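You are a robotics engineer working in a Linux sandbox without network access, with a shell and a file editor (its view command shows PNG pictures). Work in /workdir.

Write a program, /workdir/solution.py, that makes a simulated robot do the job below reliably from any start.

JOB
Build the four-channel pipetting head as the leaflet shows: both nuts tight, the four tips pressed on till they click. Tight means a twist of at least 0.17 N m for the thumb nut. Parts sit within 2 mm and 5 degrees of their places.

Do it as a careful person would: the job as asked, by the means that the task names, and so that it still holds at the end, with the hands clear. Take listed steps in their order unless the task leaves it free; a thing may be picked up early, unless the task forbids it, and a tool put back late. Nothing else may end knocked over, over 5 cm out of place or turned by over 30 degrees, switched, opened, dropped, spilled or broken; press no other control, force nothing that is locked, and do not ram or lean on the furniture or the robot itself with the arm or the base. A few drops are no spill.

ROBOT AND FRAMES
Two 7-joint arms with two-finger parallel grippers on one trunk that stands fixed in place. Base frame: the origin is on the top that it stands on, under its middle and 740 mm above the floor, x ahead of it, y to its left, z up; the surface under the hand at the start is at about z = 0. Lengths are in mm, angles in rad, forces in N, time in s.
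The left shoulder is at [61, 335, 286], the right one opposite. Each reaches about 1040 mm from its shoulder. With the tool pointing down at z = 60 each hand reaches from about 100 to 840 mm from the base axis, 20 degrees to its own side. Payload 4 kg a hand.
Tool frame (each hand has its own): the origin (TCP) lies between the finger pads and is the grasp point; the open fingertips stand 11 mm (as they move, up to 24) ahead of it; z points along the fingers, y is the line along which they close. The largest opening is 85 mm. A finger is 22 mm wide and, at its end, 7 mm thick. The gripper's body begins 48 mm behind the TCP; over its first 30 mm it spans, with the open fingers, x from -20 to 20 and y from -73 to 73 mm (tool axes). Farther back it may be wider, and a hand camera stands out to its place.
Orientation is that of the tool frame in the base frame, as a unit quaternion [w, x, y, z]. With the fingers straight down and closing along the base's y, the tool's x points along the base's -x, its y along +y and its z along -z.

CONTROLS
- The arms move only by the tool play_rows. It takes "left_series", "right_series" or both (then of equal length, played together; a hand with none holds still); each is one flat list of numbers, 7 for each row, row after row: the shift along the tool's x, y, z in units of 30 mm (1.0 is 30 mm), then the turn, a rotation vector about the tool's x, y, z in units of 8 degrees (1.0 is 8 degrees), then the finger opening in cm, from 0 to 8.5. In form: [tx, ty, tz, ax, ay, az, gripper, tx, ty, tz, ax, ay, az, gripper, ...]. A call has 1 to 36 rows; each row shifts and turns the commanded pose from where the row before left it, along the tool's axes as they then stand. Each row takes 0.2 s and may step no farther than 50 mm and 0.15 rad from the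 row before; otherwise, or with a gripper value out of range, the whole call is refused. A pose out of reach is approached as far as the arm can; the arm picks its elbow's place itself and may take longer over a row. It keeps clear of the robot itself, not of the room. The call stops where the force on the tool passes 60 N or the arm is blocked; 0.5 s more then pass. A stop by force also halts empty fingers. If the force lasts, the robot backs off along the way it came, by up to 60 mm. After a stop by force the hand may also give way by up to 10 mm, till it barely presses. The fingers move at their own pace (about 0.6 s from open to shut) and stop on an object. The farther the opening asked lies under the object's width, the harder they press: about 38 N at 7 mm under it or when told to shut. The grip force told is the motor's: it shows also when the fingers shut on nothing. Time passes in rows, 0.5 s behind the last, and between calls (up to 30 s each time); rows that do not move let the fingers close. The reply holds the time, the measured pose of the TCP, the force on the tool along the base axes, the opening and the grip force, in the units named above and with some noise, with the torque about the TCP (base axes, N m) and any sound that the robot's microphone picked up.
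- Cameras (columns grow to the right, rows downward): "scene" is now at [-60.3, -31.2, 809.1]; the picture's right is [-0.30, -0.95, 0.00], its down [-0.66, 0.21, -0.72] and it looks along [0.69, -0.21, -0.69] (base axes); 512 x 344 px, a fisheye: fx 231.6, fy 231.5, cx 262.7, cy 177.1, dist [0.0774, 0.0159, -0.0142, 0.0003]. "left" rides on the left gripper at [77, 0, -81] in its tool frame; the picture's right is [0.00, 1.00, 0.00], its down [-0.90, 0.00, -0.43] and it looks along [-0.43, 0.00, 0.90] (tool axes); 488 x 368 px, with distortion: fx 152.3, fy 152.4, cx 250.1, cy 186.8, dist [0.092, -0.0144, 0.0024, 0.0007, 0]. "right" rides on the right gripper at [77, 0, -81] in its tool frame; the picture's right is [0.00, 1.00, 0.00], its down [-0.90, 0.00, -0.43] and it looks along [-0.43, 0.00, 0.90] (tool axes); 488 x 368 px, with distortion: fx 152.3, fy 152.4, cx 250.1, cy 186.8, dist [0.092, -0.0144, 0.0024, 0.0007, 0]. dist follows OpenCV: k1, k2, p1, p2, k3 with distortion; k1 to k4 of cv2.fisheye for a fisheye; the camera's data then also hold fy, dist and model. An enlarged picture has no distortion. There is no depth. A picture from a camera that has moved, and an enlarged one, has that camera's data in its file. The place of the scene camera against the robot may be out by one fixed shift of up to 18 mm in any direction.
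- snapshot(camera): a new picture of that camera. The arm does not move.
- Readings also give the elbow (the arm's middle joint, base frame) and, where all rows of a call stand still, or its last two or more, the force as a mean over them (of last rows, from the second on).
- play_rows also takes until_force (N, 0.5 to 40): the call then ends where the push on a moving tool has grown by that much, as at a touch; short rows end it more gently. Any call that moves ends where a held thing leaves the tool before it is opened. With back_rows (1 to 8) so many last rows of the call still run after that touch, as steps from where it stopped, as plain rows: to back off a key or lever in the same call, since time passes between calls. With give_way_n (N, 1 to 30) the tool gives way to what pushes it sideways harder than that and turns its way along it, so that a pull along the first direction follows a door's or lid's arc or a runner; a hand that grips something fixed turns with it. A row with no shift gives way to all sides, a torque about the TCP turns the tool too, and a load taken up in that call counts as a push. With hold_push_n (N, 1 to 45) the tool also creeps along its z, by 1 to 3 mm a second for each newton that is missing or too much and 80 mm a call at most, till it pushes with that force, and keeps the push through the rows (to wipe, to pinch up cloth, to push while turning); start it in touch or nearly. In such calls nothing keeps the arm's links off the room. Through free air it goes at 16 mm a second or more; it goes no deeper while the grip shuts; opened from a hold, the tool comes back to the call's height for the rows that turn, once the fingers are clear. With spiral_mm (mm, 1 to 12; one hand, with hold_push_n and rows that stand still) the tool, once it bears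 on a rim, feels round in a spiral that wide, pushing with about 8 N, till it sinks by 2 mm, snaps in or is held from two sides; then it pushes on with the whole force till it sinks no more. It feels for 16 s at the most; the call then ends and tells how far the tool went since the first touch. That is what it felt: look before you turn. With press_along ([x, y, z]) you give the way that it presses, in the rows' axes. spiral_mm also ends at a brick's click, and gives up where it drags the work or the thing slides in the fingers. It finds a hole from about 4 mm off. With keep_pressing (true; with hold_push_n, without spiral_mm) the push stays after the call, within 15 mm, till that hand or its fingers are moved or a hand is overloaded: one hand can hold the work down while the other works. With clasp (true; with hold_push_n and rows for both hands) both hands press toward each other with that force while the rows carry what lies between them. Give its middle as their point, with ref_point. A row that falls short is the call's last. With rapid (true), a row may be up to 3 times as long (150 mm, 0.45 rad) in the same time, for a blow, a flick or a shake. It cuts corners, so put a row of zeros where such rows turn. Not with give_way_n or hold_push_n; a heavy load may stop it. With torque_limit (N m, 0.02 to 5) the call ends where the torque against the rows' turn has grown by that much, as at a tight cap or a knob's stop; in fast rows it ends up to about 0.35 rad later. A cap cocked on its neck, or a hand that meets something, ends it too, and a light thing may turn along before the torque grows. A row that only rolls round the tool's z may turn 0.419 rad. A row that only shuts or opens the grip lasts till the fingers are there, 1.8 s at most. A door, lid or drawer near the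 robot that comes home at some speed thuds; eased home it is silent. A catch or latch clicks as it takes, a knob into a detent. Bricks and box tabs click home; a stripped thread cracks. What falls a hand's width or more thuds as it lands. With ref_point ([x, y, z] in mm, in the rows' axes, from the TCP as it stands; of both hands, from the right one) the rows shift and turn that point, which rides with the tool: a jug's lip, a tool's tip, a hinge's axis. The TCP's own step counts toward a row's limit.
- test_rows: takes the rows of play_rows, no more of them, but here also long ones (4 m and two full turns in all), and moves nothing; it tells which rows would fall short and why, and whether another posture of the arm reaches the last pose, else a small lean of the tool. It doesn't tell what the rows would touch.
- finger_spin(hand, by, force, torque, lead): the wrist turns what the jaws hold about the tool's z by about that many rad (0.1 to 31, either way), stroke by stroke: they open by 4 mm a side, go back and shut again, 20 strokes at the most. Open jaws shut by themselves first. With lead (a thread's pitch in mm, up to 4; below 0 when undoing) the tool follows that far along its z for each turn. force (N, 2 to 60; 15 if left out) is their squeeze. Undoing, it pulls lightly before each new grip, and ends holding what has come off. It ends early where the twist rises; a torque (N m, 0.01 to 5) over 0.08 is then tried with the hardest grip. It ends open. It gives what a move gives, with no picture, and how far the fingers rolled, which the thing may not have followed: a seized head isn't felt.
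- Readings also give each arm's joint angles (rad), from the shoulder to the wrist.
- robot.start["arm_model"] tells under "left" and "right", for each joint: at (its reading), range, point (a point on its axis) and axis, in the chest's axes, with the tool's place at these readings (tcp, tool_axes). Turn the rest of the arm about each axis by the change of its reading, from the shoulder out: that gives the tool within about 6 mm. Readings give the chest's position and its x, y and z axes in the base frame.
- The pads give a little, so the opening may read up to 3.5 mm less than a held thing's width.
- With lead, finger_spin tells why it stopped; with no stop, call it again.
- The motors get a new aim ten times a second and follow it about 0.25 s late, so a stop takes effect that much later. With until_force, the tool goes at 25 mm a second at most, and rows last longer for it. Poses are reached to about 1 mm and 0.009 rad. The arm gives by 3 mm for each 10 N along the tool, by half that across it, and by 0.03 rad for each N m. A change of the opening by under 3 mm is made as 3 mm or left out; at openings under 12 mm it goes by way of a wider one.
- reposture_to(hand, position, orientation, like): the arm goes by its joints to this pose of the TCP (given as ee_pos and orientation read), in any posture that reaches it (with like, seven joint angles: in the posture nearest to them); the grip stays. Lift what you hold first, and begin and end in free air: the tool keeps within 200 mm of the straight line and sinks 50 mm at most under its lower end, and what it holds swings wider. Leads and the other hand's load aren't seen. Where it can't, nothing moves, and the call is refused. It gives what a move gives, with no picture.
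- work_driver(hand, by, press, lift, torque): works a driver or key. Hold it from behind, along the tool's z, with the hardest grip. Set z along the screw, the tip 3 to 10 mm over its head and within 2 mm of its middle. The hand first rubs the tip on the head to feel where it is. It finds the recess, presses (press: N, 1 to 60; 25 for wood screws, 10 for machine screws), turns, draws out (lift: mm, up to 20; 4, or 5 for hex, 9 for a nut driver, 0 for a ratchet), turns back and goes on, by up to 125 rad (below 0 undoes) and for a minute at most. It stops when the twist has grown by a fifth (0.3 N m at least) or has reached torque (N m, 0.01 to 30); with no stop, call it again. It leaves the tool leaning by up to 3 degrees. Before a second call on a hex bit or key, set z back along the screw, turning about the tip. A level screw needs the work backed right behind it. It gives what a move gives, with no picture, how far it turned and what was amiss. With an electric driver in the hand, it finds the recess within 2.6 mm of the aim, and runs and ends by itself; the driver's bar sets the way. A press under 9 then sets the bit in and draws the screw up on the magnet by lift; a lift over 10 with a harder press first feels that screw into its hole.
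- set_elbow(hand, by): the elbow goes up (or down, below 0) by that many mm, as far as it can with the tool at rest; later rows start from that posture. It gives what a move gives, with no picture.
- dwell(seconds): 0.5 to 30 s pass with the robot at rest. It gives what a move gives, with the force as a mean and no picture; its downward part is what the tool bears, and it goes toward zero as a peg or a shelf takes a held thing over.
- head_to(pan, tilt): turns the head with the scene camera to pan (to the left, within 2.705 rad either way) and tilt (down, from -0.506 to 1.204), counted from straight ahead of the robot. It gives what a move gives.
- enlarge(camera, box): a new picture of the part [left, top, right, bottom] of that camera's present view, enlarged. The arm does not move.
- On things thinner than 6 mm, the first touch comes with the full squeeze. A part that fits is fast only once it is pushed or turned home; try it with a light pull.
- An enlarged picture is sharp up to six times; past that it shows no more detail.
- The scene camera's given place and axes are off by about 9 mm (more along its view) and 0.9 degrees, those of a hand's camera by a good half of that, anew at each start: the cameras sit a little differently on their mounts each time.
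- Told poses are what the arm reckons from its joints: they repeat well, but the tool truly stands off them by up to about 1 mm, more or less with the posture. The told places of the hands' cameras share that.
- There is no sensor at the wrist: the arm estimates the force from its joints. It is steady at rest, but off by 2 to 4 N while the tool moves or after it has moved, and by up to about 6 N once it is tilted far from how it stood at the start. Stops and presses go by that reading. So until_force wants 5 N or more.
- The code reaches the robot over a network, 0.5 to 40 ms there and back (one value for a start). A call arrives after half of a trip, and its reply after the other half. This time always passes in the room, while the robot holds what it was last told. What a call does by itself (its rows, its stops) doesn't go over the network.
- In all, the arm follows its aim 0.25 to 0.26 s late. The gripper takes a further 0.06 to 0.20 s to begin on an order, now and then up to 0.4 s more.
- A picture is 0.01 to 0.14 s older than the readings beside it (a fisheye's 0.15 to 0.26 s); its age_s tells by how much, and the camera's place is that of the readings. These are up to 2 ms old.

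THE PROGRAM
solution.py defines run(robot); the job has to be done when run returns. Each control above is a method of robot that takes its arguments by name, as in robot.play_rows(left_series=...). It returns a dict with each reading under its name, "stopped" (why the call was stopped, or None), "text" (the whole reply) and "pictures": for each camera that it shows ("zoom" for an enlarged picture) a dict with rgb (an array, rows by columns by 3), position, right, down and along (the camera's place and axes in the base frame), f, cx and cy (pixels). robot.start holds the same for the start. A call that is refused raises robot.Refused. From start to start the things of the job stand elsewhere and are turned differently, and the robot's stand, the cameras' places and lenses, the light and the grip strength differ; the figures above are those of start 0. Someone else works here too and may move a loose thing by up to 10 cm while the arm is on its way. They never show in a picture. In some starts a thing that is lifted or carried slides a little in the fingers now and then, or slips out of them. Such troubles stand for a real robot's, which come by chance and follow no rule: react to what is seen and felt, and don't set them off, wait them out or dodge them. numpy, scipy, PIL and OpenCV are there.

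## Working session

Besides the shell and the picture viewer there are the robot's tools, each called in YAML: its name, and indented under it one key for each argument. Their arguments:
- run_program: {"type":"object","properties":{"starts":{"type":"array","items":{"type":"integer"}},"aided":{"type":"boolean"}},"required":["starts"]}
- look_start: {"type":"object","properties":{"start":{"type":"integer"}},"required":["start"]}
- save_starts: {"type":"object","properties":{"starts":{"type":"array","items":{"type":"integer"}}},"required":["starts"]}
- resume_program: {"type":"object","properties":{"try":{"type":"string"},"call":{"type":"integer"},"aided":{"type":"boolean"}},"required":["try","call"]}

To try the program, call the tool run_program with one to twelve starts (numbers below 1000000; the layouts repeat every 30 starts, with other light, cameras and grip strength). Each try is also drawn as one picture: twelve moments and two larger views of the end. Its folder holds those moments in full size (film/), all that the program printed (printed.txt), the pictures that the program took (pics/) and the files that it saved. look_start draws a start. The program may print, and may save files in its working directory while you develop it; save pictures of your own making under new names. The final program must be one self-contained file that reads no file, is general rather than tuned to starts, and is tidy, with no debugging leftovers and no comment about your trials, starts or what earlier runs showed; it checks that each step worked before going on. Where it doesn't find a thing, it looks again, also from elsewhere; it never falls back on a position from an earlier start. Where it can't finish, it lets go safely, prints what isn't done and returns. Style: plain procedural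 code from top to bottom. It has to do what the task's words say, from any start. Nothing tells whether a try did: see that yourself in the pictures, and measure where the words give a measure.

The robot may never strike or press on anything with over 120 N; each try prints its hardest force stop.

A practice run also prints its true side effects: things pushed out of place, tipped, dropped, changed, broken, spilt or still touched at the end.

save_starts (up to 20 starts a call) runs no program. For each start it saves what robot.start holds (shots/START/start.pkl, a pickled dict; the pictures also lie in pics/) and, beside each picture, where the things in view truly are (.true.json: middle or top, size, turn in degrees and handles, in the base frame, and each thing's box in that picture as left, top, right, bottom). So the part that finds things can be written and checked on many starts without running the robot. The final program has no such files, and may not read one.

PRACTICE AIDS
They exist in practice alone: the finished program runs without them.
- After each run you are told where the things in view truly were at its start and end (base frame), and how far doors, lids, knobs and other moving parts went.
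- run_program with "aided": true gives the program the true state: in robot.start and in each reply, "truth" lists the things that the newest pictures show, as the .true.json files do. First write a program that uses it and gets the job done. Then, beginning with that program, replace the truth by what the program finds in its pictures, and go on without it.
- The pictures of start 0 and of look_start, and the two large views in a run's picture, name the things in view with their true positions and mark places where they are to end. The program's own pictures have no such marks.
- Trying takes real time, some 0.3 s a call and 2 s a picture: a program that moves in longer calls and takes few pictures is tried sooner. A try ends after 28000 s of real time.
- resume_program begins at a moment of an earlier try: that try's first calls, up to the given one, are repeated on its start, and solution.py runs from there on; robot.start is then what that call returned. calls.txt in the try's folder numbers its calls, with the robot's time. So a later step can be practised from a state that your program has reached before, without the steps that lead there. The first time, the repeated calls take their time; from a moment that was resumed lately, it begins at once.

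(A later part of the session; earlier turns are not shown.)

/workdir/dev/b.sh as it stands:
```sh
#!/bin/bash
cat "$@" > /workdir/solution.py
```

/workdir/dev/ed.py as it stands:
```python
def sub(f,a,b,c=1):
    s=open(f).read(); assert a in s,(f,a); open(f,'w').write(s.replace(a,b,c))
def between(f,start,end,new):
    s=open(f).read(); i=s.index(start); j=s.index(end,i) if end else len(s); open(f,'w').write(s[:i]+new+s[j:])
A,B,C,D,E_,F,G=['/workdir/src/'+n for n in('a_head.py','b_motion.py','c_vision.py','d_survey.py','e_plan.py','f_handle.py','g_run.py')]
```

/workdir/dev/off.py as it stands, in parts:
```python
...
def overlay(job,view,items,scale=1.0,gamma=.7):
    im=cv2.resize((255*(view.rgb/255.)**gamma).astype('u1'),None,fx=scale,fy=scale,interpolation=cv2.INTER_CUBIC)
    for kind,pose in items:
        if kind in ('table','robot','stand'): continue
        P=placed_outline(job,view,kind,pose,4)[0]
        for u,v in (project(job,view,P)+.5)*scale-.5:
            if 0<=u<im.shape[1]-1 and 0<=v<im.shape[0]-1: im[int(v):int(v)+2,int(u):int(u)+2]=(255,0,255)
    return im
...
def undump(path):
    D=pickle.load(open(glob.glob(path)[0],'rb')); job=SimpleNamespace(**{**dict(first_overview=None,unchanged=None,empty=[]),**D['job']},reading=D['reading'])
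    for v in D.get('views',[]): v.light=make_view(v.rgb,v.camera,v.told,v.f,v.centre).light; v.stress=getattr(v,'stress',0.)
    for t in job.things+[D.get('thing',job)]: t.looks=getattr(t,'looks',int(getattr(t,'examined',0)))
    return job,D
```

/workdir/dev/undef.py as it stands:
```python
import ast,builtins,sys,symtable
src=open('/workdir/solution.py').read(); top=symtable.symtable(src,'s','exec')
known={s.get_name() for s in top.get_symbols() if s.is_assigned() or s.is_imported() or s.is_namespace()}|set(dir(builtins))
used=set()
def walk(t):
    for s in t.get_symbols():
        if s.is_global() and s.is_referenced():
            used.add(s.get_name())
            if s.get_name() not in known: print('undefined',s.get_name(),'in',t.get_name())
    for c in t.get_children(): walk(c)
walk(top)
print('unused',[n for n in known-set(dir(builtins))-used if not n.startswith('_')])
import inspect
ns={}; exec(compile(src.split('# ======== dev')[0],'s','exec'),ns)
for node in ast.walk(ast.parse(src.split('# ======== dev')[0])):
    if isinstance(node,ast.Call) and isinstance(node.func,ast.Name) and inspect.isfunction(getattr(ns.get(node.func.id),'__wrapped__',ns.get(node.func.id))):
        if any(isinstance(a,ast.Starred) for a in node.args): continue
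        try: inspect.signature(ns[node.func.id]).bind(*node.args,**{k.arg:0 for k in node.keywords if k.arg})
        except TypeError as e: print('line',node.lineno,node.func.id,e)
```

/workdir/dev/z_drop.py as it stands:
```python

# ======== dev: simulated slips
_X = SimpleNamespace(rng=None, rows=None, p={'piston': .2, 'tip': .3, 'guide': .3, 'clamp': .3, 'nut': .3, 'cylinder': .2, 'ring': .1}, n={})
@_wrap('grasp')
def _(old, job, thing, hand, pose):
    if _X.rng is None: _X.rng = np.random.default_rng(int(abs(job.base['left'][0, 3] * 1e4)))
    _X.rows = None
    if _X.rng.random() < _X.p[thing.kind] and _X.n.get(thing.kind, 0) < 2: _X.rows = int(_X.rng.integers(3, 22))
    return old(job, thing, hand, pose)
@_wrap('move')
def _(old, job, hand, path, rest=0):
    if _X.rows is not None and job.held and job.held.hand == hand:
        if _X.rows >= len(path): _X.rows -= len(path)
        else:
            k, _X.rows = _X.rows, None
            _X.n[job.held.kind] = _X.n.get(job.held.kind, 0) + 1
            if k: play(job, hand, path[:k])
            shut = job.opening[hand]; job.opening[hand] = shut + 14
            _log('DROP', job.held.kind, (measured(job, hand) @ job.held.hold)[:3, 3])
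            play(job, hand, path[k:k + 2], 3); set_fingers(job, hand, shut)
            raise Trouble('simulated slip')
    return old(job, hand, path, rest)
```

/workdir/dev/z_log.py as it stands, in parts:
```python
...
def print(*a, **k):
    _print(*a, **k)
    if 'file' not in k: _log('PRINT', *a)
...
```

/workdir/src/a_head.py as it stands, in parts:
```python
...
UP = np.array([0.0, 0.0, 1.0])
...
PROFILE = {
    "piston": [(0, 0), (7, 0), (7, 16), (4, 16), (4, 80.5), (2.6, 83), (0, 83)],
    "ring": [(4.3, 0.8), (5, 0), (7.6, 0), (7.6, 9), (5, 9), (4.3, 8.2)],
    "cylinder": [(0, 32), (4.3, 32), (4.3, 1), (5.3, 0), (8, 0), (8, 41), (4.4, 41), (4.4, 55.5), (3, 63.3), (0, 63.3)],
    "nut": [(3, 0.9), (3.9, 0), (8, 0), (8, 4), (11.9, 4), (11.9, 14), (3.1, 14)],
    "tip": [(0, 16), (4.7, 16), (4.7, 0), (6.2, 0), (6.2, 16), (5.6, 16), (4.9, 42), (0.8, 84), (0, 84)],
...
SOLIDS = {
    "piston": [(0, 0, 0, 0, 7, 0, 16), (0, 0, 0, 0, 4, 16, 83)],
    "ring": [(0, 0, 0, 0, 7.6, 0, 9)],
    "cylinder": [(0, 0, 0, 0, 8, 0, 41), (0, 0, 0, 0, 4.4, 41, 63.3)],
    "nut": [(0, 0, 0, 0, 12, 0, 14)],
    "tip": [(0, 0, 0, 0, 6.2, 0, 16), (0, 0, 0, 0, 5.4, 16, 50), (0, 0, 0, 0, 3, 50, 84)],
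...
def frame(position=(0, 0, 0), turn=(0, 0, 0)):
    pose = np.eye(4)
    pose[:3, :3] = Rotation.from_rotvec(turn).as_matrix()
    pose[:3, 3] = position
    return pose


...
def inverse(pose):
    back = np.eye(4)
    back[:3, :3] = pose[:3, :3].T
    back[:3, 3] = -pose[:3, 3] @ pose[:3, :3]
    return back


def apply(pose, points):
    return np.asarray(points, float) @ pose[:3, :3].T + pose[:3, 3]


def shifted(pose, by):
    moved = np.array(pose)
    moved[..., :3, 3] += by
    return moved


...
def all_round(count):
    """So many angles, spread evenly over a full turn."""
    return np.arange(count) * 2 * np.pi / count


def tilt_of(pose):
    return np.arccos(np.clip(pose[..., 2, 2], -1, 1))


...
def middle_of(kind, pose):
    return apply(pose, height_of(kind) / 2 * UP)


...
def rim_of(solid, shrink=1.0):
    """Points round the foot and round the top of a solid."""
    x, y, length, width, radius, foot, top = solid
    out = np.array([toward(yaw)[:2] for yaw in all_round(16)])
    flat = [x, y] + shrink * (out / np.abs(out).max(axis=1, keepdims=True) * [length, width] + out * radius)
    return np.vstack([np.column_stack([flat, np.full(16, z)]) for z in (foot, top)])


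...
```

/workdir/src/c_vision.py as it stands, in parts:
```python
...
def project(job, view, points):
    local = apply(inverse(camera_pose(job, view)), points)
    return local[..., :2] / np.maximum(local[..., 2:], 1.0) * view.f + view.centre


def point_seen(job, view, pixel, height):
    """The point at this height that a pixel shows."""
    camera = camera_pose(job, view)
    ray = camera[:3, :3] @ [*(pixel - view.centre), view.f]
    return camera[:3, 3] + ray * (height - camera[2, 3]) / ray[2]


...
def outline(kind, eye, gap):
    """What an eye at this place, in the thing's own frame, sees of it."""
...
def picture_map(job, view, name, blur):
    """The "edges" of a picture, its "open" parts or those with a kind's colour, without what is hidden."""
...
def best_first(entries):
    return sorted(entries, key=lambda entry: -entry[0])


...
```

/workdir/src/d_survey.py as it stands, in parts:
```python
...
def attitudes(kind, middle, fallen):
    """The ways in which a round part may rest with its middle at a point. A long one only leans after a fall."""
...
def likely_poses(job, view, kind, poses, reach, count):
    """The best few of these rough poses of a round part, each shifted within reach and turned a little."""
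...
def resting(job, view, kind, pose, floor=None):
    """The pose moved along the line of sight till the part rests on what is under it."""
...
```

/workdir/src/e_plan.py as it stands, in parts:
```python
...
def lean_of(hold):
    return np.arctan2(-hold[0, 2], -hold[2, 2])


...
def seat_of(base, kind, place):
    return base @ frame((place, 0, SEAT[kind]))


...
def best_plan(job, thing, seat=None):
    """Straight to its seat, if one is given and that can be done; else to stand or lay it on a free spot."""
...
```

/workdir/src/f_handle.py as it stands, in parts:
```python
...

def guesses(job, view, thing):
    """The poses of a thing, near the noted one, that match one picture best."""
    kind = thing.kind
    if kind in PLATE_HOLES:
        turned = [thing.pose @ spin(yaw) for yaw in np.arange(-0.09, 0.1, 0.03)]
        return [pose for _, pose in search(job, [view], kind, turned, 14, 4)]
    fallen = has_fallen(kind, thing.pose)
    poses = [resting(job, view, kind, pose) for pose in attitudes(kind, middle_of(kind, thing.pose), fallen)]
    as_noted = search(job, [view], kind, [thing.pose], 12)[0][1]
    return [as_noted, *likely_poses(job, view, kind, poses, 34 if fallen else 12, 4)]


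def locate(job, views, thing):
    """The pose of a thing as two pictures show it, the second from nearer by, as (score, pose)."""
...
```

View /tmp/o.jpg

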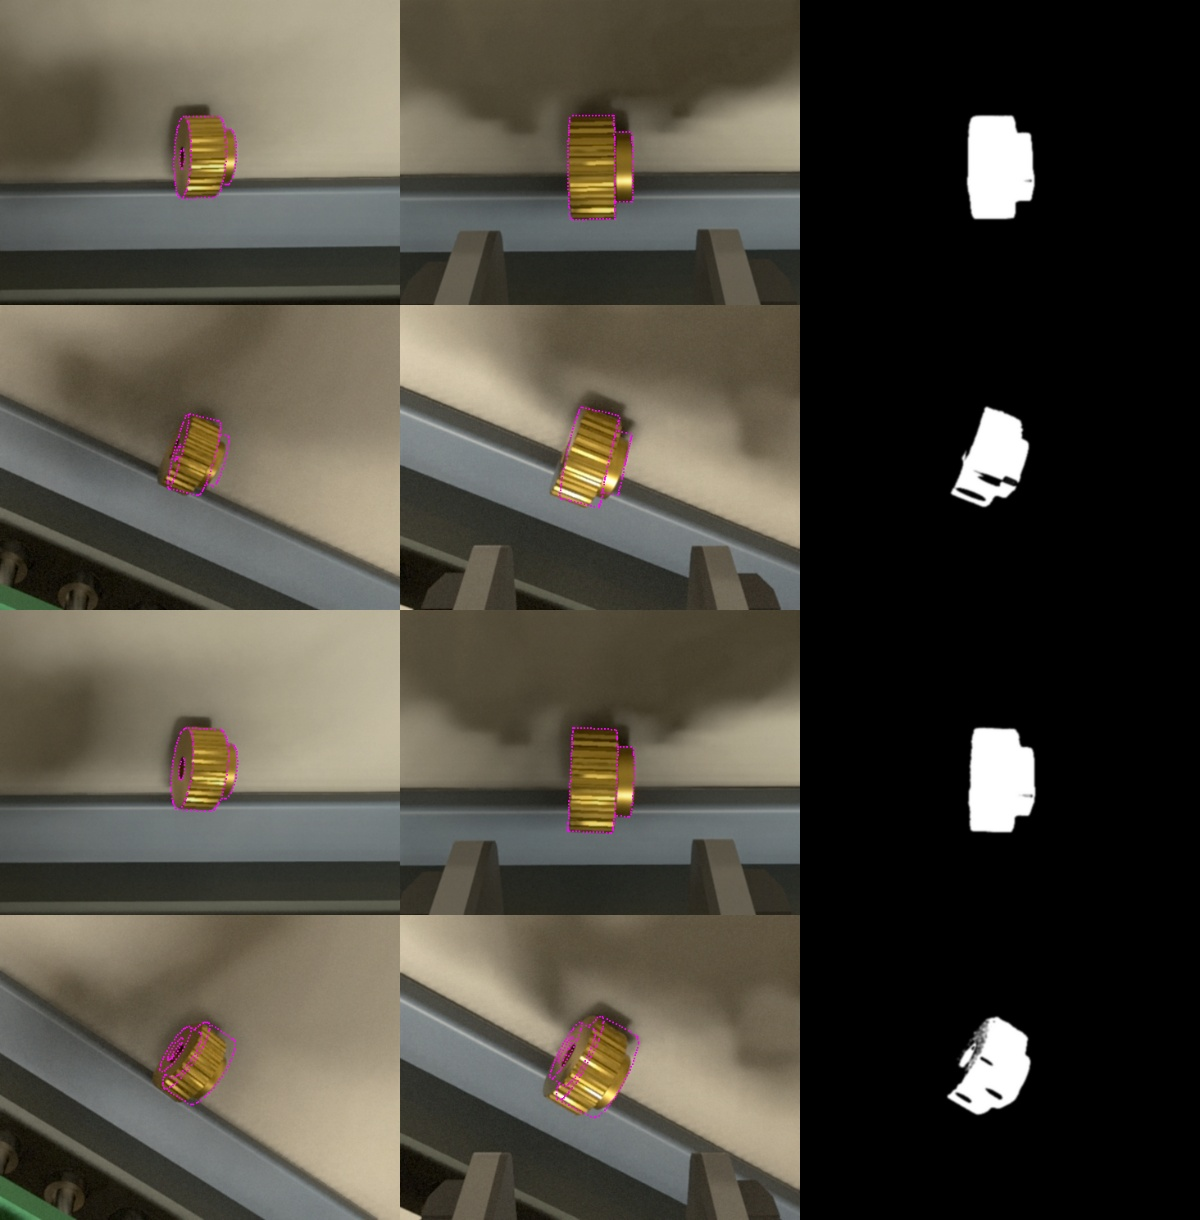

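```bash
cd /workdir && cat > dev/e25.py <<'EOF'
exec(open('dev/off.py').read())
def silhouette(job, view, kind, pose):
    shape = np.zeros_like(view.hidden)
    for solid in ([(0,0,0,0,8,0,4),(0,0,0,0,12,4,14)] if kind=='nut' else SOLIDS[kind]):
        cv2.fillConvexPoly(shape, cv2.convexHull(project(job, view, apply(pose, rim_of(solid))).astype(np.int32)), 1)
    return shape
def by_shape(job, view, kind, poses, count):
    count_, labels, _, centres = cv2.connectedComponentsWithStats(cv2.morphologyEx((picture_map(job, view, kind, 2.0) > 0.5).astype(np.uint8), cv2.MORPH_CLOSE, np.ones((15,15),np.uint8)))
    if count_ < 2: return []
    index = 1 + (labels * silhouette(job, view, kind, poses[0]) == np.arange(1, count_)[:, None, None]).sum(axis=(1, 2)).argmax()
    blob, found = labels == index, []
    for pose in poses:
        middle = middle_of(kind, pose)
        shape = silhouette(job, view, kind, pose)
        if shape.any():
            pose = shifted(pose, point_seen(job, view, centres[index], middle[2]) - point_seen(job, view, np.argwhere(shape).mean(axis=0)[::-1], middle[2]))
            shape = silhouette(job, view, kind, pose)
            found.append(((shape & blob).sum() / (shape | blob).sum(), pose))
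    return best_first(found)[:count]
old=guesses
def guesses2(job, view, thing):
    kind=thing.kind
    poses = [resting(job, view, kind, pose, f) for pose in attitudes(kind, middle_of(kind, thing.pose), False) for f in (0,)]
    poses += [frame(middle_of(kind,p), d*UP)@shifted(p,-middle_of(kind,p)) for p in poses[2:14] for d in (-.17,.17)]
    b=by_shape(job, view, kind, poses, 4)
    print('    ',[('%.2f'%s,middle_of(kind,p).round(1),p[:3,2].round(2)) for s,p in b])
    return old(job,view,thing)+[p for _,p in b]
rows=[]
for n in ('075','107','110','142','069','070'):
    job,D=undump(f'runs/030_start74/dbg/{n}_loc.pkl'); V=D['views']; th=D['thing']
    guesses=guesses2; t=time.time()
    s,pose=locate(job,V,th)
    print(n,'locate %.2f'%s,middle_of('nut',pose),pose[:3,2],[t['centre'] for t in D['truth'] if t['name']=='thumb nut'],time.time()-t,flush=True)
    rows.append(np.hstack([cv2.resize(overlay(job,v,[('nut',pose)]),(400,305)) for v in V]))
cv2.imwrite('/tmp/o.jpg',np.vstack(rows[:4])[...,::-1])
EOF
python3 dev/e25.py
```

```text
     [('0.96', array([334.1, -95.5,  12. ]), array([0., 1., 0.])), ('0.88', array([334. , -95.1,  12. ]), array([0.17, 0.99, 0.  ])), ('0.87', array([334.2, -95.9,  12. ]), array([-0.17,  0.99,  0.  ])), ('0.80', array([334.2, -93.7,  12. ]), array([-0.17, -0.99,  0.  ]))]
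075 locate 0.44 [334.11 -95.48  12.05] [-0.01  1.   -0.01] [] 0.5368220806121826
     [('0.88', array([333.6, -96.3,  12. ]), array([-0.17,  0.99,  0.  ])), ('0.87', array([333.5, -96.3,  12. ]), array([0., 1., 0.])), ('0.79', array([333.8, -96.8,  12. ]), array([-0.35,  0.94,  0.  ])), ('0.78', array([333.4, -96.4,  12. ]), array([0.17, 0.99, 0.  ]))]
107 locate 0.33 [333.74 -95.41  12.02] [-0.01  1.   -0.  ] [] 0.5379951000213623
     [('0.94', array([334.3, -93.1,  12. ]), array([0., 1., 0.])), ('0.90', array([334.3, -92.8,  12. ]), array([0.17, 0.99, 0.  ])), ('0.84', array([334.4, -93.5,  12. ]), array([-0.17,  0.99,  0.  ])), ('0.80', array([334.4, -91.3,  12. ]), array([-0.17, -0.99,  0.  ]))]
110 locate 0.49 [334.76 -92.69  12.02] [ 0.05  1.   -0.  ] [] 0.5006625652313232
     [('0.88', array([334.4, -93.6,  12. ]), array([-0.17,  0.99,  0.  ])), ('0.85', array([334.3, -93.7,  12. ]), array([0., 1., 0.])), ('0.83', array([334.5, -93.8,  12. ]), array([-0.35,  0.94,  0.  ])), ('0.80', array([334.8, -94.1,  12. ]), array([-0.5 ,  0.87,  0.  ]))]
142 locate 0.44 [333.93 -92.58  12.07] [ 0.05  1.   -0.01] [] 0.5452768802642822
     [('0.97', array([ 476.9, -101.2,   12. ]), array([0.87, 0.5 , 0.  ])), ('0.96', array([480.1, -99.3,  12. ]), array([-0.87, -0.5 ,  0.  ])), ('0.96', array([481.3, -98.9,   7. ]), array([0., 0., 1.])), ('0.95', array([ 477.1, -101.5,   12. ]), array([0.77, 0.64, 0.  ]))]
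069 locate 0.65 [ 476.8  -101.21   12.11] [0.88 0.48 0.02] [] 0.5605454444885254
     [('0.96', array([ 475.4, -101.1,   12. ]), array([0.87, 0.5 , 0.  ])), ('0.94', array([ 475.5, -101. ,   12. ]), array([0.94, 0.35, 0.  ])), ('0.91', array([477.8, -99.7,  12. ]), array([-0.87, -0.5 ,  0.  ])), ('0.91', array([ 475.4, -101.3,   12. ]), array([0.77, 0.64, 0.  ]))]
070 locate 0.49 [ 475.46 -101.04   12.05] [ 0.88  0.47 -0.01] [] 0.534578800201416
```

```bash
cd /workdir && python3 - <<'EOF'
exec(open('dev/ed.py').read())
sub(F,'''def guesses(job, view, thing):
''','''def silhouette(job, view, kind, pose):
    """The pixels that a round part covers."""
    shape = np.zeros_like(view.hidden)
    for (radius, foot), (_, top) in zip(PROFILE[kind], PROFILE[kind][1:]):
        pixels = project(job, view, apply(pose, rim_of((0, 0, 0, 0, radius, foot, top))))
        cv2.fillConvexPoly(shape, cv2.convexHull(pixels.astype(np.int32)), 1)
    return shape > 0


def edgewise_guesses(job, view, nut):
    """The poses in which a nut on its edge best covers the patch of its colour, since its knurl blurs its outline."""
    patches = cv2.connectedComponents((picture_map(job, view, "nut", 4.0) > 0.4).astype(np.uint8))[1]
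    labels = patches[silhouette(job, view, "nut", nut.pose) & (patches > 0)]
    patch, found = patches == np.bincount(labels, minlength=1).argmax(), []
    for yaw in all_round(36) if len(labels) else ():
        pose = frame(middle_of("nut", nut.pose), yaw * UP) @ frame(turn=(0, np.pi / 2, 0)) @ frame(-7 * UP)
        pose = resting(job, view, "nut", pose, 0)
        shape = silhouette(job, view, "nut", pose)
        if shape.any():
            seen, drawn = [point_seen(job, view, np.argwhere(mask).mean(axis=0)[::-1], 12) for mask in (patch, shape)]
            shape = silhouette(job, view, "nut", shifted(pose, seen - drawn))
            found.append(((shape & patch).sum() / (shape | patch).sum(), shifted(pose, seen - drawn)))
    return [pose for _, pose in best_first(found)[:3]]


def guesses(job, view, thing):
''')
sub(F,'''    return [as_noted, *likely_poses(job, view, kind, poses, 34 if fallen else 12, 4)]
''','''    edgewise = edgewise_guesses(job, view, thing) if kind == "nut" else []
    return [as_noted, *likely_poses(job, view, kind, poses, 34 if fallen else 12, 4), *edgewise]
''')
EOF
cat > dev/e26.py <<'EOF'
exec(open('dev/off.py').read())
new=edgewise_guesses
n=0;T=0
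for p in sorted(glob.glob('runs/0[23]*/dbg/*_loc.pkl')):
    try: job,D=undump(p)
    except Exception as e: continue
    th=D['thing']
    if th.kind!='nut': continue
    edgewise_guesses=lambda *a: []
    s0,p0=locate(job,D['views'],th)
    edgewise_guesses=new; t=time.time()
    s1,p1=locate(job,D['views'],th); n+=1; T+=time.time()-t
    if abs(s0-s1)>0.005 or not np.allclose(p0,p1,atol=.1): print(p,'%.2f %.2f'%(s0,s1),middle_of('nut',p0),p0[:3,2],middle_of('nut',p1),p1[:3,2],flush=True)
print(n,T/n)
EOF
time python3 dev/e26.py
```

```text
runs/030_start74/dbg/075_loc.pkl 0.27 0.44 [338.03 -90.22  12.08] [-0.5   0.    0.86] [334.11 -95.48  12.05] [-0.01  1.   -0.01]
runs/030_start74/dbg/107_loc.pkl 0.26 0.33 [336.55 -91.35  11.76] [-0.46  0.03  0.89] [333.74 -95.4   12.02] [-0.01  1.   -0.  ]
runs/030_start74/dbg/110_loc.pkl 0.25 0.49 [343.6  -88.68  18.2 ] [-0.51 -0.03  0.86] [334.76 -92.68  12.02] [ 0.05  1.   -0.  ]
runs/030_start74/dbg/142_loc.pkl 0.17 0.44 [338.07 -95.99  13.89] [-0.85 -0.1   0.52] [333.93 -92.58  12.07] [ 0.05  1.   -0.01]
121 0.4983822984143722
real	1m53.717s
user	1m48.013s
sys	0m2.765s
```

```bash
cd /workdir && grep -n -i "nut" runs/030_start74/log.txt | cut -c1-220 | head -40; cat > dev/e27.py <<'EOF'
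exec(open('dev/off.py').read())
for n in ('075','110','069'):
    job,D=undump(f'runs/030_start74/dbg/{n}_loc.pkl'); th=D['thing']
    th=[t for t in job.things if t.kind=='nut' and np.allclose(t.pose,th.pose)][0]
    s,th.pose=locate(job,D['views'],th)
    t=time.time(); p=best_plan(job,th,seat_of(job.base['left'],'nut',-78))
    print(n,p and (p.hand,p.cost,p.direct,lean_of(inverse(p.grasp)@th.pose),np.pi-tilt_of(p.grasp),p.goals[0][1][:3,2]),time.time()-t)
EOF
python3 dev/e27.py
```

```text
168: 894.4 c683 locate nut right 0.66 [412.89 -68.43   0.  ] tilt 0.00 moved [-4.21  2.63  0.  ]  064_loc.jpg
169: 894.4 c684 grasp nut right hold [ 0.    0.   24.74] lean -0.00 tilt 0.00 roll 0.93 strain 0.16
171: 905.2 c692 DROP nut [306.38 -27.33 181.3 ]
176: 916.0 c713     new nut [476.01 -95.74   5.75] tilt 0.50 
177: 926.7 c720 locate nut right 0.46 [ 412.92 -286.79    0.  ] tilt 0.00 moved [-0.79 -0.68  0.  ]  066_loc.jpg
178: 926.7 c721 grasp nut right hold [ 0.    0.   24.74] lean -0.00 tilt 0.00 roll -0.32 strain 0.68
182: 949.0 c735 seat nut 0.70 [-0.51 -0.59 -0.22]  068_seat.jpg real 1788
190:1157.7 c750   plan nut [476.01 -95.74   5.75] ('left', np.float64(3.9), False) 4s
192:1183.0 c763 locate nut left 0.65 [ 470.66 -104.56   12.  ] tilt 1.55 moved [ 2.99 -2.93  0.22]  069_loc.jpg
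193:1183.0 c763   plan nut [ 470.66 -104.56   12.  ] ('right', np.float64(6.1), False) 7s
195:1212.3 c777 locate nut right 0.48 [ 469.28 -104.34   12.1 ] tilt 1.58 moved [-1.34  0.17 -0.06]  070_loc.jpg
196:1212.3 c777   plan nut [ 469.28 -104.34   12.1 ] ('right', np.float64(4.9), False) 3s
197:1212.3 c778 grasp nut right hold [-2.    0.   21.75] lean -1.57 tilt 0.39 roll -0.68 strain 0.00
200:1225.8 c787 DROP nut [ 407.3  -101.06   38.5 ]
203:1237.6 c808 update scene masked gone [] missing ['nut'] 072_upd.jpg 0s
204:1248.1 c813 update left masked gone [] missing ['nut'] 073_upd.jpg 0s
206:1250.2 c816     new nut [333.49 -94.95   0.  ] tilt 0.00 
207:1257.8 c823 locate nut left 0.27 [341.55 -90.23   6.03] tilt 0.53 moved [4.54 4.73 5.08]  075_loc.jpg
208:1257.8 c823 PRINT Trying again: the thumb nut is not where it was.
210:1264.5 c841 update scene masked gone [] missing ['nut'] 076_upd.jpg 0s
211:1272.4 c844 update left masked gone [] missing ['nut'] 077_upd.jpg 0s
212:1275.0 c847 update left masked gone [] missing ['nut'] 078_upd.jpg 0s
213:1278.6 c850 update left masked gone [] missing ['nut'] 079_upd.jpg 0s
214:1284.0 c853 update left masked gone [] missing ['nut'] 080_upd.jpg 0s
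215:1289.1 c856 update left masked gone [] missing ['nut'] 081_upd.jpg 0s
216:1294.1 c859 update left masked gone [] missing ['nut'] 082_upd.jpg 0s
218:1309.0 c866 update right masked gone [] missing ['nut'] 083_upd.jpg 0s
220:1322.4 c872 update left masked gone [] missing ['nut'] 084_upd.jpg 0s
221:1331.0 c876 update left masked gone [] missing ['nut'] 085_upd.jpg 0s
222:1337.4 c879 update left masked gone [] missing ['nut'] 086_upd.jpg 0s
223:1340.6 c882 update left masked gone [] missing ['nut'] 087_upd.jpg 0s
224:1347.3 c885 update left masked gone [] missing ['nut'] 088_upd.jpg 0s
225:1354.3 c888 update left masked gone [] missing ['nut'] 089_upd.jpg 0s
236:1365.6 c902 update left masked gone [] missing ['nut'] 090_upd.jpg 0s
238:1375.0 c907 update left masked gone [] missing ['nut'] 091_upd.jpg 0s
240:1392.5 c914 update right masked gone [] missing ['nut'] 092_upd.jpg 0s
243:1408.4 c920 update right masked gone [] missing ['nut'] 093_upd.jpg 0s
245:1419.2 c925 update right masked gone [] missing ['nut'] 094_upd.jpg 0s
246:1425.2 c928 update right masked gone [] missing ['nut'] 095_upd.jpg 0s
247:1428.7 c931 update right masked gone [] missing ['nut'] 096_upd.jpg 0s
075 ('left', np.float64(4.020378187590385), False, np.float64(1.57), np.float64(0.39277801904438325), array([-1.,  0.,  0.])) 2.447026014328003
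110 ('left', np.float64(3.937585203681746), False, np.float64(1.57), np.float64(0.3927474764875054), array([-1.,  0.,  0.])) 2.4159774780273438
069 ('right', np.float64(6.090782247570848), False, np.float64(-1.57), np.float64(0.39315071834973914), array([-1.,  0.,  0.])) 6.1789631843566895
```

```bash
cd /workdir && sed -i "s/'nut': .3, 'cylinder': .2, 'ring': .1/'nut': .6, 'cylinder': .15, 'ring': .1/; s/'piston': .2, 'tip': .3, 'guide': .3, 'clamp': .3/'piston': .15, 'tip': .2, 'guide': .25, 'clamp': .25/" dev/z_drop.py && head -4 dev/z_drop.py && dev/b.sh src/*.py dev/z_log.py dev/z_drop.py && python3 dev/undef.py; awk 'length>120' src/*.py | wc -l; cp -r src old/src_034; df -h /workdir | tail -1
```

```text
# ======== dev: simulated slips
_X = SimpleNamespace(rng=None, rows=None, p={'piston': .15, 'tip': .2, 'guide': .25, 'clamp': .25, 'nut': .6, 'cylinder': .15, 'ring': .1}, n={})
@_wrap('grasp')
unused ['run']
0
/dev/vda        252G  9.7G   72G  12% /
```

run_program:
  starts: [153,155,158,160,170,171,173,174]
  aided: true

```text
start 153: the program ran to its end; ended at 1653 s after 921 calls; force stops 0; side effects: none; picture: runs/034_start153/film.png
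truly, at the start (base frame, mm): piston middle [364.0, 297.0, 46.0], turned 88.0 degrees; seal ring middle [266.0, 59.0, 5.0], turned 7.0 degrees; cylinder middle [184.0, -14.0, 32.0], turned -49.0 degrees; piston middle [362.0, 255.0, 46.0], turned 88.0 degrees; seal ring middle [125.0, 197.0, 5.0], turned 112.0 degrees; cylinder middle [269.0, -91.0, 32.0], turned -100.0 degrees; piston middle [361.0, 213.0, 46.0], turned 88.0 degrees; seal ring middle [614.0, 128.0, 5.0], turned 130.0 degrees; cylinder middle [294.0, -29.0, 40.0], turned -59.0 degrees; piston middle [360.0, 171.0, 46.0], turned 88.0 degrees; seal ring middle [404.0, 3.0, 5.0], turned -66.0 degrees; cylinder middle [504.0, -184.0, 32.0], turned -99.0 degrees; guide plate middle [430.0, 195.0, 18.0], turned -90.0 degrees; clamp plate middle [490.0, 195.0, 18.0], turned -90.0 degrees; pipette tip middle [292.0, -268.0, 54.0], turned 64.0 degrees; pipette tip middle [274.0, -306.0, 54.0], turned 64.0 degrees
truly, at the end (base frame, mm): piston middle [330.0, -4.0, 62.0], turned 79.0 degrees; seal ring middle [330.0, -32.0, 75.0], turned 88.0 degrees; cylinder middle [330.0, -59.0, 111.0], turned -49.0 degrees; piston middle [330.0, -59.0, 62.0], turned 15.0 degrees; seal ring middle [330.0, -59.0, 75.0], turned 147.0 degrees; cylinder middle [331.0, -31.0, 111.0], turned -32.0 degrees; piston middle [330.0, -31.0, 62.0], turned 79.0 degrees; seal ring middle [330.0, -4.0, 75.0], turned 163.0 degrees; cylinder middle [331.0, -4.0, 111.0], turned 30.0 degrees; piston middle [330.0, -85.0, 62.0], turned 89.0 degrees; seal ring middle [330.0, -85.0, 75.0], turned 28.0 degrees; cylinder middle [330.0, -85.0, 111.0], turned -57.0 degrees; guide plate middle [330.0, -45.0, 66.0], turned -90.0 degrees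; clamp plate middle [330.0, -45.0, 124.0], turned -90.0 degrees; pipette tip middle [332.0, -5.0, 170.0], turned 79.0 degrees; pipette tip middle [330.0, -59.0, 170.0], turned 67.0 degrees
Trying again: simulated slip.
Trying again: simulated slip.
Trying again: simulated slip.
Trying again: the right hand did not get to [330. -44. 179.] (out of reach).
Trying again: the right hand did not get to [ 507. -469.   50.] (out of reach).
Trying again: simulated slip.
Trying again: simulated slip.
The pipetting head is built.

start 155: the program ran to its end; ended at 1414 s after 798 calls; force stops 0; side effects: none; picture: runs/034_start155/film.png
truly, at the start (base frame, mm): piston middle [292.0, 284.0, 46.0], turned 61.0 degrees; seal ring middle [234.0, 63.0, 5.0], turned 3.0 degrees; cylinder middle [426.0, -225.0, 32.0], turned 2.0 degrees; piston middle [272.0, 247.0, 46.0], turned 61.0 degrees; seal ring middle [382.0, 210.0, 5.0], turned -60.0 degrees; cylinder middle [254.0, -225.0, 32.0], turned -157.0 degrees; piston middle [251.0, 210.0, 46.0], turned 61.0 degrees; seal ring middle [368.0, 486.0, 5.0], turned -171.0 degrees; cylinder middle [456.0, -175.0, 32.0], turned 90.0 degrees; piston middle [231.0, 173.0, 46.0], turned 61.0 degrees; seal ring middle [495.0, 130.0, 5.0], turned -17.0 degrees; cylinder middle [361.0, 39.0, 40.0], turned -108.0 degrees; guide plate middle [487.0, 310.0, 18.0], turned -104.0 degrees; clamp plate middle [545.0, 296.0, 18.0], turned -104.0 degrees; pipette tip middle [400.0, -147.0, 54.0], turned 81.0 degrees; pipette tip middle [394.0, -188.0, 54.0], turned 81.0 degrees
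truly, at the end (base frame, mm): piston middle [330.0, 95.0, 62.0], turned 67.0 degrees; seal ring middle [330.0, 69.0, 75.0], turned 25.0 degrees; cylinder middle [330.0, 69.0, 111.0], turned 103.0 degrees; piston middle [330.0, 15.0, 62.0], turned 57.0 degrees; seal ring middle [330.0, 41.0, 75.0], turned -59.0 degrees; cylinder middle [330.0, 41.0, 111.0], turned 113.0 degrees; piston middle [330.0, 42.0, 62.0], turned 68.0 degrees; seal ring middle [330.0, 15.0, 75.0], turned 114.0 degrees; cylinder middle [330.0, 96.0, 111.0], turned 168.0 degrees; piston middle [330.0, 69.0, 62.0], turned 79.0 degrees; seal ring middle [330.0, 95.0, 75.0], turned -153.0 degrees; cylinder middle [330.0, 15.0, 111.0], turned 151.0 degrees; guide plate middle [330.0, 55.0, 66.0], turned -90.0 degrees; clamp plate middle [330.0, 55.0, 124.0], turned -90.0 degrees; pipette tip middle [400.0, -147.0, 54.0], turned 81.0 degrees; pipette tip middle [394.0, -188.0, 54.0], turned 81.0 degrees
Trying again: simulated slip.
Trying again: simulated slip.
Trying again: the thumb nut is not where it was.
Stopped: a thumb nut could not be found. Not done: thumb nut, tip, tip, tip, tip

start 158: the program ran to its end; ended at 2219 s after 1336 calls; force stops 0; side effects: none; picture: runs/034_start158/film.png
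truly, at the start (base frame, mm): piston middle [258.0, 300.0, 46.0], turned 96.0 degrees; seal ring middle [145.0, 176.0, 5.0], turned 153.0 degrees; cylinder middle [336.0, 44.0, 32.0], turned 1.0 degrees; piston middle [262.0, 258.0, 46.0], turned 96.0 degrees; seal ring middle [407.0, 49.0, 5.0], turned -115.0 degrees; cylinder middle [173.0, -92.0, 32.0], turned -85.0 degrees; piston middle [266.0, 216.0, 46.0], turned 96.0 degrees; seal ring middle [250.0, 23.0, 13.0], turned 101.0 degrees; cylinder middle [200.0, -10.0, 32.0], turned -32.0 degrees; piston middle [270.0, 174.0, 46.0], turned 96.0 degrees; seal ring middle [338.0, 338.0, 5.0], turned -127.0 degrees; cylinder middle [219.0, -357.0, 32.0], turned -166.0 degrees; guide plate middle [402.0, 276.0, 18.0], turned -108.0 degrees; clamp plate middle [459.0, 257.0, 18.0], turned -108.0 degrees; pipette tip middle [223.0, -170.0, 54.0], turned 83.0 degrees; pipette tip middle [218.0, -212.0, 54.0], turned 83.0 degrees
truly, at the end (base frame, mm): piston middle [280.0, -8.0, 62.0], turned 101.0 degrees; seal ring middle [280.0, 19.0, 75.0], turned -152.0 degrees; cylinder middle [280.0, 45.0, 111.0], turned 91.0 degrees; piston middle [280.0, -36.0, 62.0], turned 84.0 degrees; seal ring middle [280.0, 46.0, 75.0], turned -136.0 degrees; cylinder middle [280.0, -36.0, 111.0], turned -85.0 degrees; piston middle [280.0, 46.0, 62.0], turned 101.0 degrees; seal ring middle [280.0, -36.0, 75.0], turned 14.0 degrees; cylinder middle [280.0, 18.0, 111.0], turned -100.0 degrees; piston middle [280.0, 19.0, 62.0], turned 112.0 degrees; seal ring middle [280.0, -8.0, 75.0], turned 117.0 degrees; cylinder middle [280.0, -9.0, 111.0], turned -176.0 degrees; guide plate middle [280.0, 5.0, 66.0], turned 90.0 degrees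; clamp plate middle [280.0, 5.0, 124.0], turned -90.0 degrees; pipette tip middle [280.0, 18.0, 170.0], turned 80.0 degrees; pipette tip middle [281.0, -9.0, 170.0], turned 67.0 degrees
Trying again: simulated slip.
Trying again: simulated slip.
Trying again: the left hand did not get to [ 500. -425.  102.] (stopped in row 24 (left hand): the held thing left the tool; the commanded pose is now the measured one).
Trying again: the right hand did not get to [369. 121.  62.] (stopped in row 8 (right hand): the held thing left the tool; the commanded pose is now the measured one).
Trying again: simulated slip.
Trying again: simulated slip.
Trying again: the thumb nut is not where it was.
Trying again: no hand can get there.
Trying again: simulated slip.
Trying again: simulated slip.
The pipetting head is built.

start 160: the program ran to its end; ended at 1411 s after 805 calls; force stops 0; side effects: none; picture: runs/034_start160/film.png
truly, at the start (base frame, mm): piston middle [297.0, 206.0, 46.0], turned 101.0 degrees; seal ring middle [161.0, 64.0, 5.0], turned -86.0 degrees; cylinder middle [289.0, -464.0, 32.0], turned 60.0 degrees; piston middle [305.0, 165.0, 46.0], turned 101.0 degrees; seal ring middle [330.0, 15.0, 13.0], turned 46.0 degrees; cylinder middle [212.0, -143.0, 32.0], turned 57.0 degrees; piston middle [313.0, 124.0, 46.0], turned 101.0 degrees; seal ring middle [257.0, 48.0, 17.0], turned -76.0 degrees; cylinder middle [407.0, -430.0, 32.0], turned -53.0 degrees; piston middle [321.0, 82.0, 46.0], turned 101.0 degrees; seal ring middle [420.0, -131.0, 5.0], turned -171.0 degrees; cylinder middle [472.0, -162.0, 32.0], turned -122.0 degrees; guide plate middle [440.0, 118.0, 18.0], turned -70.0 degrees; clamp plate middle [497.0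, 138.0, 18.0], turned -70.0 degrees; pipette tip middle [352.0, -279.0, 54.0], turned 85.0 degrees; pipette tip middle [349.0, -321.0, 54.0], turned 85.0 degrees
truly, at the end (base frame, mm): piston middle [330.0, -135.0, 62.0], turned 101.0 degrees; seal ring middle [330.0, -54.0, 75.0], turned -24.0 degrees; cylinder middle [330.0, -135.0, 111.0], turned 93.0 degrees; piston middle [330.0, -81.0, 62.0], turned 79.0 degrees; seal ring middle [330.0, -135.0, 75.0], turned 4.0 degrees; cylinder middle [330.0, -81.0, 111.0], turned 57.0 degrees; piston middle [330.0, -108.0, 62.0], turned 101.0 degrees; seal ring middle [330.0, -108.0, 75.0], turned 1.0 degrees; cylinder middle [330.0, -54.0, 111.0], turned 34.0 degrees; piston middle [330.0, -54.0, 62.0], turned 90.0 degrees; seal ring middle [330.0, -81.0, 75.0], turned 166.0 degrees; cylinder middle [330.0, -109.0, 111.0], turned -78.0 degrees; guide plate middle [330.0, -95.0, 66.0], turned -90.0 degrees; clamp plate middle [330.0, -95.0, 124.0], turned -90.0 degrees; pipette tip middle [330.0, -135.0, 170.0], turned 77.0 degrees; pipette tip middle [330.0, -109.0, 170.0], turned 90.0 degrees
Trying again: simulated slip.
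Trying again: simulated slip.
Trying again: simulated slip.
Trying again: simulated slip.
Trying again: simulated slip.
The pipetting head is built.

start 170: the program ran to its end; ended at 2204 s after 1166 calls; force stops 0; side effects: ph nut1 on the floor; picture: runs/034_start170/film.png
truly, at the start (base frame, mm): piston middle [310.0, 386.0, 46.0], turned 87.0 degrees; seal ring middle [357.0, 452.0, 5.0], turned -6.0 degrees; cylinder middle [125.0, -28.0, 32.0], turned 29.0 degrees; piston middle [308.0, 344.0, 46.0], turned 87.0 degrees; seal ring middle [201.0, 316.0, 5.0], turned 36.0 degrees; cylinder middle [178.0, -45.0, 32.0], turned 81.0 degrees; piston middle [306.0, 302.0, 46.0], turned 87.0 degrees; seal ring middle [407.0, 63.0, 5.0], turned 104.0 degrees; cylinder middle [384.0, -171.0, 32.0], turned -76.0 degrees; piston middle [304.0, 260.0, 46.0], turned 87.0 degrees; seal ring middle [246.0, 196.0, 5.0], turned 60.0 degrees; cylinder middle [127.0, -91.0, 32.0], turned -134.0 degrees; guide plate middle [408.0, 295.0, 18.0], turned -78.0 degrees; clamp plate middle [466.0, 307.0, 18.0], turned -78.0 degrees; pipette tip middle [317.0, -144.0, 54.0], turned 75.0 degrees; pipette tip middle [306.0, -184.0, 54.0], turned 75.0 degrees
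truly, at the end (base frame, mm): piston middle [280.0, 69.0, 62.0], turned -56.0 degrees; seal ring middle [280.0, 14.0, 75.0], turned -8.0 degrees; piston middle [280.0, 14.0, 62.0], turned 90.0 degrees; piston middle [280.0, 96.0, 62.0], turned 68.0 degrees; seal ring middle [280.0, 41.0, 75.0], turned 102.0 degrees; piston middle [280.0, 41.0, 62.0], turned 90.0 degrees; guide plate middle [280.0, 55.0, 66.0], turned -90.0 degrees; clamp plate middle [280.0, 55.0, 124.0], turned -90.0 degrees; thumb nut middle [280.0, 133.0, 134.0], turned 142.0 degrees
Trying again: simulated slip.
Trying again: the right hand did not get to [280.  55. 178.] (stopped in row 10 (right hand): the held thing left the tool; the commanded pose is now the measured one).
Trying again: simulated slip.
Trying again: simulated slip.
Trying again: simulated slip.
Trying again: the cylinder is not where it was.
Trying again: simulated slip.
Stopped: a thumb nut could not be found. Not done: thumb nut, tip, tip, tip, tip

start 171: the program ran to its end; ended at 1429 s after 850 calls; force stops 0; side effects: none; picture: runs/034_start171/film.png
truly, at the start (base frame, mm): piston middle [362.0, 268.0, 46.0], turned 89.0 degrees; seal ring middle [293.0, 392.0, 5.0], turned 9.0 degrees; cylinder middle [241.0, -156.0, 32.0], turned 28.0 degrees; piston middle [361.0, 226.0, 46.0], turned 89.0 degrees; seal ring middle [430.0, 350.0, 5.0], turned 17.0 degrees; cylinder middle [485.0, -198.0, 8.0], turned 141.0 degrees; piston middle [361.0, 184.0, 46.0], turned 89.0 degrees; seal ring middle [252.0, 257.0, 5.0], turned 45.0 degrees; cylinder middle [393.0, -9.0, 32.0], turned -92.0 degrees; piston middle [360.0, 142.0, 46.0], turned 89.0 degrees; seal ring middle [171.0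, 131.0, 5.0], turned 100.0 degrees; cylinder middle [201.0, -288.0, 32.0], turned -78.0 degrees; guide plate middle [481.0, 187.0, 18.0], turned -61.0 degrees; clamp plate middle [534.0, 216.0, 18.0], turned -61.0 degrees; pipette tip middle [427.0, -194.0, 54.0], turned 105.0 degrees; pipette tip middle [438.0, -234.0, 54.0], turned 105.0 degrees
truly, at the end (base frame, mm): piston middle [330.0, -5.0, 62.0], turned 0.0 degrees; seal ring middle [293.0, 392.0, 5.0], turned 9.0 degrees; piston middle [236.0, 162.0, 6.0], turned 5.0 degrees; seal ring middle [430.0, 350.0, 5.0], turned 17.0 degrees; cylinder middle [485.0, -198.0, 8.0], turned 141.0 degrees; piston middle [330.0, -58.0, 62.0], turned 23.0 degrees; seal ring middle [252.0, 257.0, 5.0], turned 45.0 degrees; cylinder middle [393.0, -9.0, 32.0], turned -92.0 degrees; piston middle [330.0, -32.0, 62.0], turned 78.0 degrees; seal ring middle [171.0, 131.0, 5.0], turned 100.0 degrees; cylinder middle [201.0, -288.0, 32.0], turned -78.0 degrees; guide plate middle [481.0, 187.0, 18.0], turned -61.0 degrees; clamp plate middle [534.0, 216.0, 18.0], turned -61.0 degrees; thumb nut middle [438.0, 58.0, 7.0], turned -155.0 degrees; thumb nut middle [441.0, -45.0, 7.0], turned -34.0 degrees
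Trying again: simulated slip.
Trying again: the right hand did not get to [330.  -4. 123.] (stopped in row 7 (right hand): the held thing left the tool; the commanded pose is now the measured one).
Trying again: the piston is not where it was.
Trying again: the fingers did not get round the piston.
Trying again: the piston is not where it was.
Trying again: the piston is not where it was.
Trying again: the fingers did not get round the piston.
Trying again: the piston is not where it was.
Trying again: the piston is not where it was.
Trying again: the piston is not where it was.
Trying again: the piston is not where it was.
Trying again: the piston is not where it was.
Trying again: the left hand did not get to [ 486. -457.   97.] (stopped in row 12 (left hand): the held thing left the tool; the commanded pose is now the measured one).
Trying again: the right hand did not get to [205. -39.  54.] (stopped in row 6 (right hand): the held thing left the tool; the commanded pose is now the measured one).
Trying again: the fingers did not get round the piston.
Stopped: a piston could not be found. Not done: piston, guide plate, seal ring, seal ring, seal ring, seal ring, cylinder, cylinder, cylinder, cylinder, clamp plate, thumb nut, thumb nut, tip, tip, tip, tip

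start 173: the program ran to its end; ended at 1394 s after 705 calls; force stops 0; side effects: none; picture: runs/034_start173/film.png
truly, at the start (base frame, mm): piston middle [262.0, 333.0, 46.0], turned 88.0 degrees; seal ring middle [129.0, -10.0, 5.0], turned -175.0 degrees; cylinder middle [259.0, 87.0, 40.0], turned -110.0 degrees; piston middle [261.0, 291.0, 46.0], turned 88.0 degrees; cylinder middle [91.0, -230.0, 32.0], turned 65.0 degrees; piston middle [259.0, 249.0, 46.0], turned 88.0 degrees; seal ring middle [182.0, 152.0, 5.0], turned -40.0 degrees; cylinder middle [287.0, -162.0, 32.0], turned -77.0 degrees; piston middle [257.0, 207.0, 46.0], turned 88.0 degrees; seal ring middle [115.0, 28.0, 5.0], turned -142.0 degrees; cylinder middle [140.0, -251.0, 44.0], turned -139.0 degrees; guide plate middle [354.0, 284.0, 18.0], turned -80.0 degrees; clamp plate middle [413.0, 294.0, 18.0], turned -80.0 degrees; pipette tip middle [220.0, -164.0, 54.0], turned 84.0 degrees; pipette tip middle [216.0, -205.0, 54.0], turned 84.0 degrees; pipette tip middle [211.0, -247.0, 54.0], turned 84.0 degrees
truly, at the end (base frame, mm): piston middle [230.0, -8.0, 62.0], turned 112.0 degrees; seal ring middle [230.0, -9.0, 75.0], turned 140.0 degrees; cylinder middle [230.0, -36.0, 111.0], turned 171.0 degrees; piston middle [230.0, 18.0, 62.0], turned 100.0 degrees; seal ring middle [230.0, 18.0, 75.0], turned -29.0 degrees; cylinder middle [230.0, 18.0, 111.0], turned -61.0 degrees; piston middle [230.0, -36.0, 62.0], turned -157.0 degrees; seal ring middle [230.0, 45.0, 75.0], turned -40.0 degrees; cylinder middle [230.0, -9.0, 111.0], turned -42.0 degrees; piston middle [230.0, 45.0, 62.0], turned 124.0 degrees; seal ring middle [230.0, -36.0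, 75.0], turned -125.0 degrees; cylinder middle [230.0, 45.0, 111.0], turned 123.0 degrees; guide plate middle [230.0, 5.0, 66.0], turned -90.0 degrees; clamp plate middle [230.0, 5.0, 124.0], turned -90.0 degrees; pipette tip middle [231.0, -9.0, 170.0], turned 90.0 degrees; pipette tip middle [229.0, 45.0, 170.0], turned 90.0 degrees
Trying again: simulated slip.
Trying again: the seal ring cannot be put there as it is held.
The pipetting head is built.

start 174: the program ran to its end; ended at 2114 s after 1172 calls; force stops 0; side effects: none; picture: runs/034_start174/film.png
truly, at the start (base frame, mm): piston middle [292.0, 191.0, 46.0], turned 85.0 degrees; seal ring middle [420.0, -7.0, 5.0], turned -169.0 degrees; cylinder middle [268.0, -219.0, 32.0], turned 85.0 degrees; piston middle [288.0, 149.0, 46.0], turned 85.0 degrees; seal ring middle [212.0, -4.0, 5.0], turned 163.0 degrees; cylinder middle [492.0, -309.0, 32.0], turned 38.0 degrees; piston middle [285.0, 107.0, 46.0], turned 85.0 degrees; seal ring middle [449.0, -185.0, 5.0], turned -71.0 degrees; piston middle [282.0, 65.0, 46.0], turned 85.0 degrees; cylinder middle [234.0, -291.0, 32.0], turned -61.0 degrees; guide plate middle [461.0, 112.0, 18.0], turned -55.0 degrees; clamp plate middle [510.0, 146.0, 18.0], turned -55.0 degrees; pipette tip middle [447.0, -314.0, 54.0], turned 56.0 degrees; pipette tip middle [424.0, -349.0, 54.0], turned 56.0 degrees; pipette tip middle [401.0, -384.0, 54.0], turned 56.0 degrees; pipette tip middle [377.0, -419.0, 54.0], turned 56.0 degrees
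truly, at the end (base frame, mm): seal ring middle [330.0, -104.0, 75.0], turned -158.0 degrees; cylinder middle [330.0, -186.0, 111.0], turned 31.0 degrees; seal ring middle [330.0, -186.0, 75.0], turned 154.0 degrees; cylinder middle [330.0, -159.0, 111.0], turned 94.0 degrees; seal ring middle [330.0, -131.0, 75.0], turned 18.0 degrees; cylinder middle [330.0, -131.0, 111.0], turned 179.0 degrees; seal ring middle [330.0, -159.0, 75.0], turned 179.0 degrees; cylinder middle [330.0, -105.0, 111.0], turned -151.0 degrees; guide plate middle [330.0, -145.0, 66.0], turned -90.0 degrees; clamp plate middle [330.0, -145.0, 124.0], turned -90.0 degrees; pipette tip middle [330.0, -159.0, 170.0], turned 57.0 degrees; pipette tip middle [330.0, -105.0, 170.0], turned 79.0 degrees; pipette tip middle [330.0, -131.0, 170.0], turned -102.0 degrees; pipette tip middle [330.0, -186.0, 170.0], turned 57.0 degrees; thumb nut middle [330.0, -67.0, 134.0], turned 98.0 degrees; thumb nut middle [330.0, -223.0, 134.0], turned -11.0 degrees
Trying again: the fingers did not get round the seal ring.
Trying again: simulated slip.
Trying again: simulated slip.
Trying again: simulated slip.
Trying again: simulated slip.
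Trying again: the thumb nut is not where it was.
Trying again: simulated slip.
The pipetting head is built.
```

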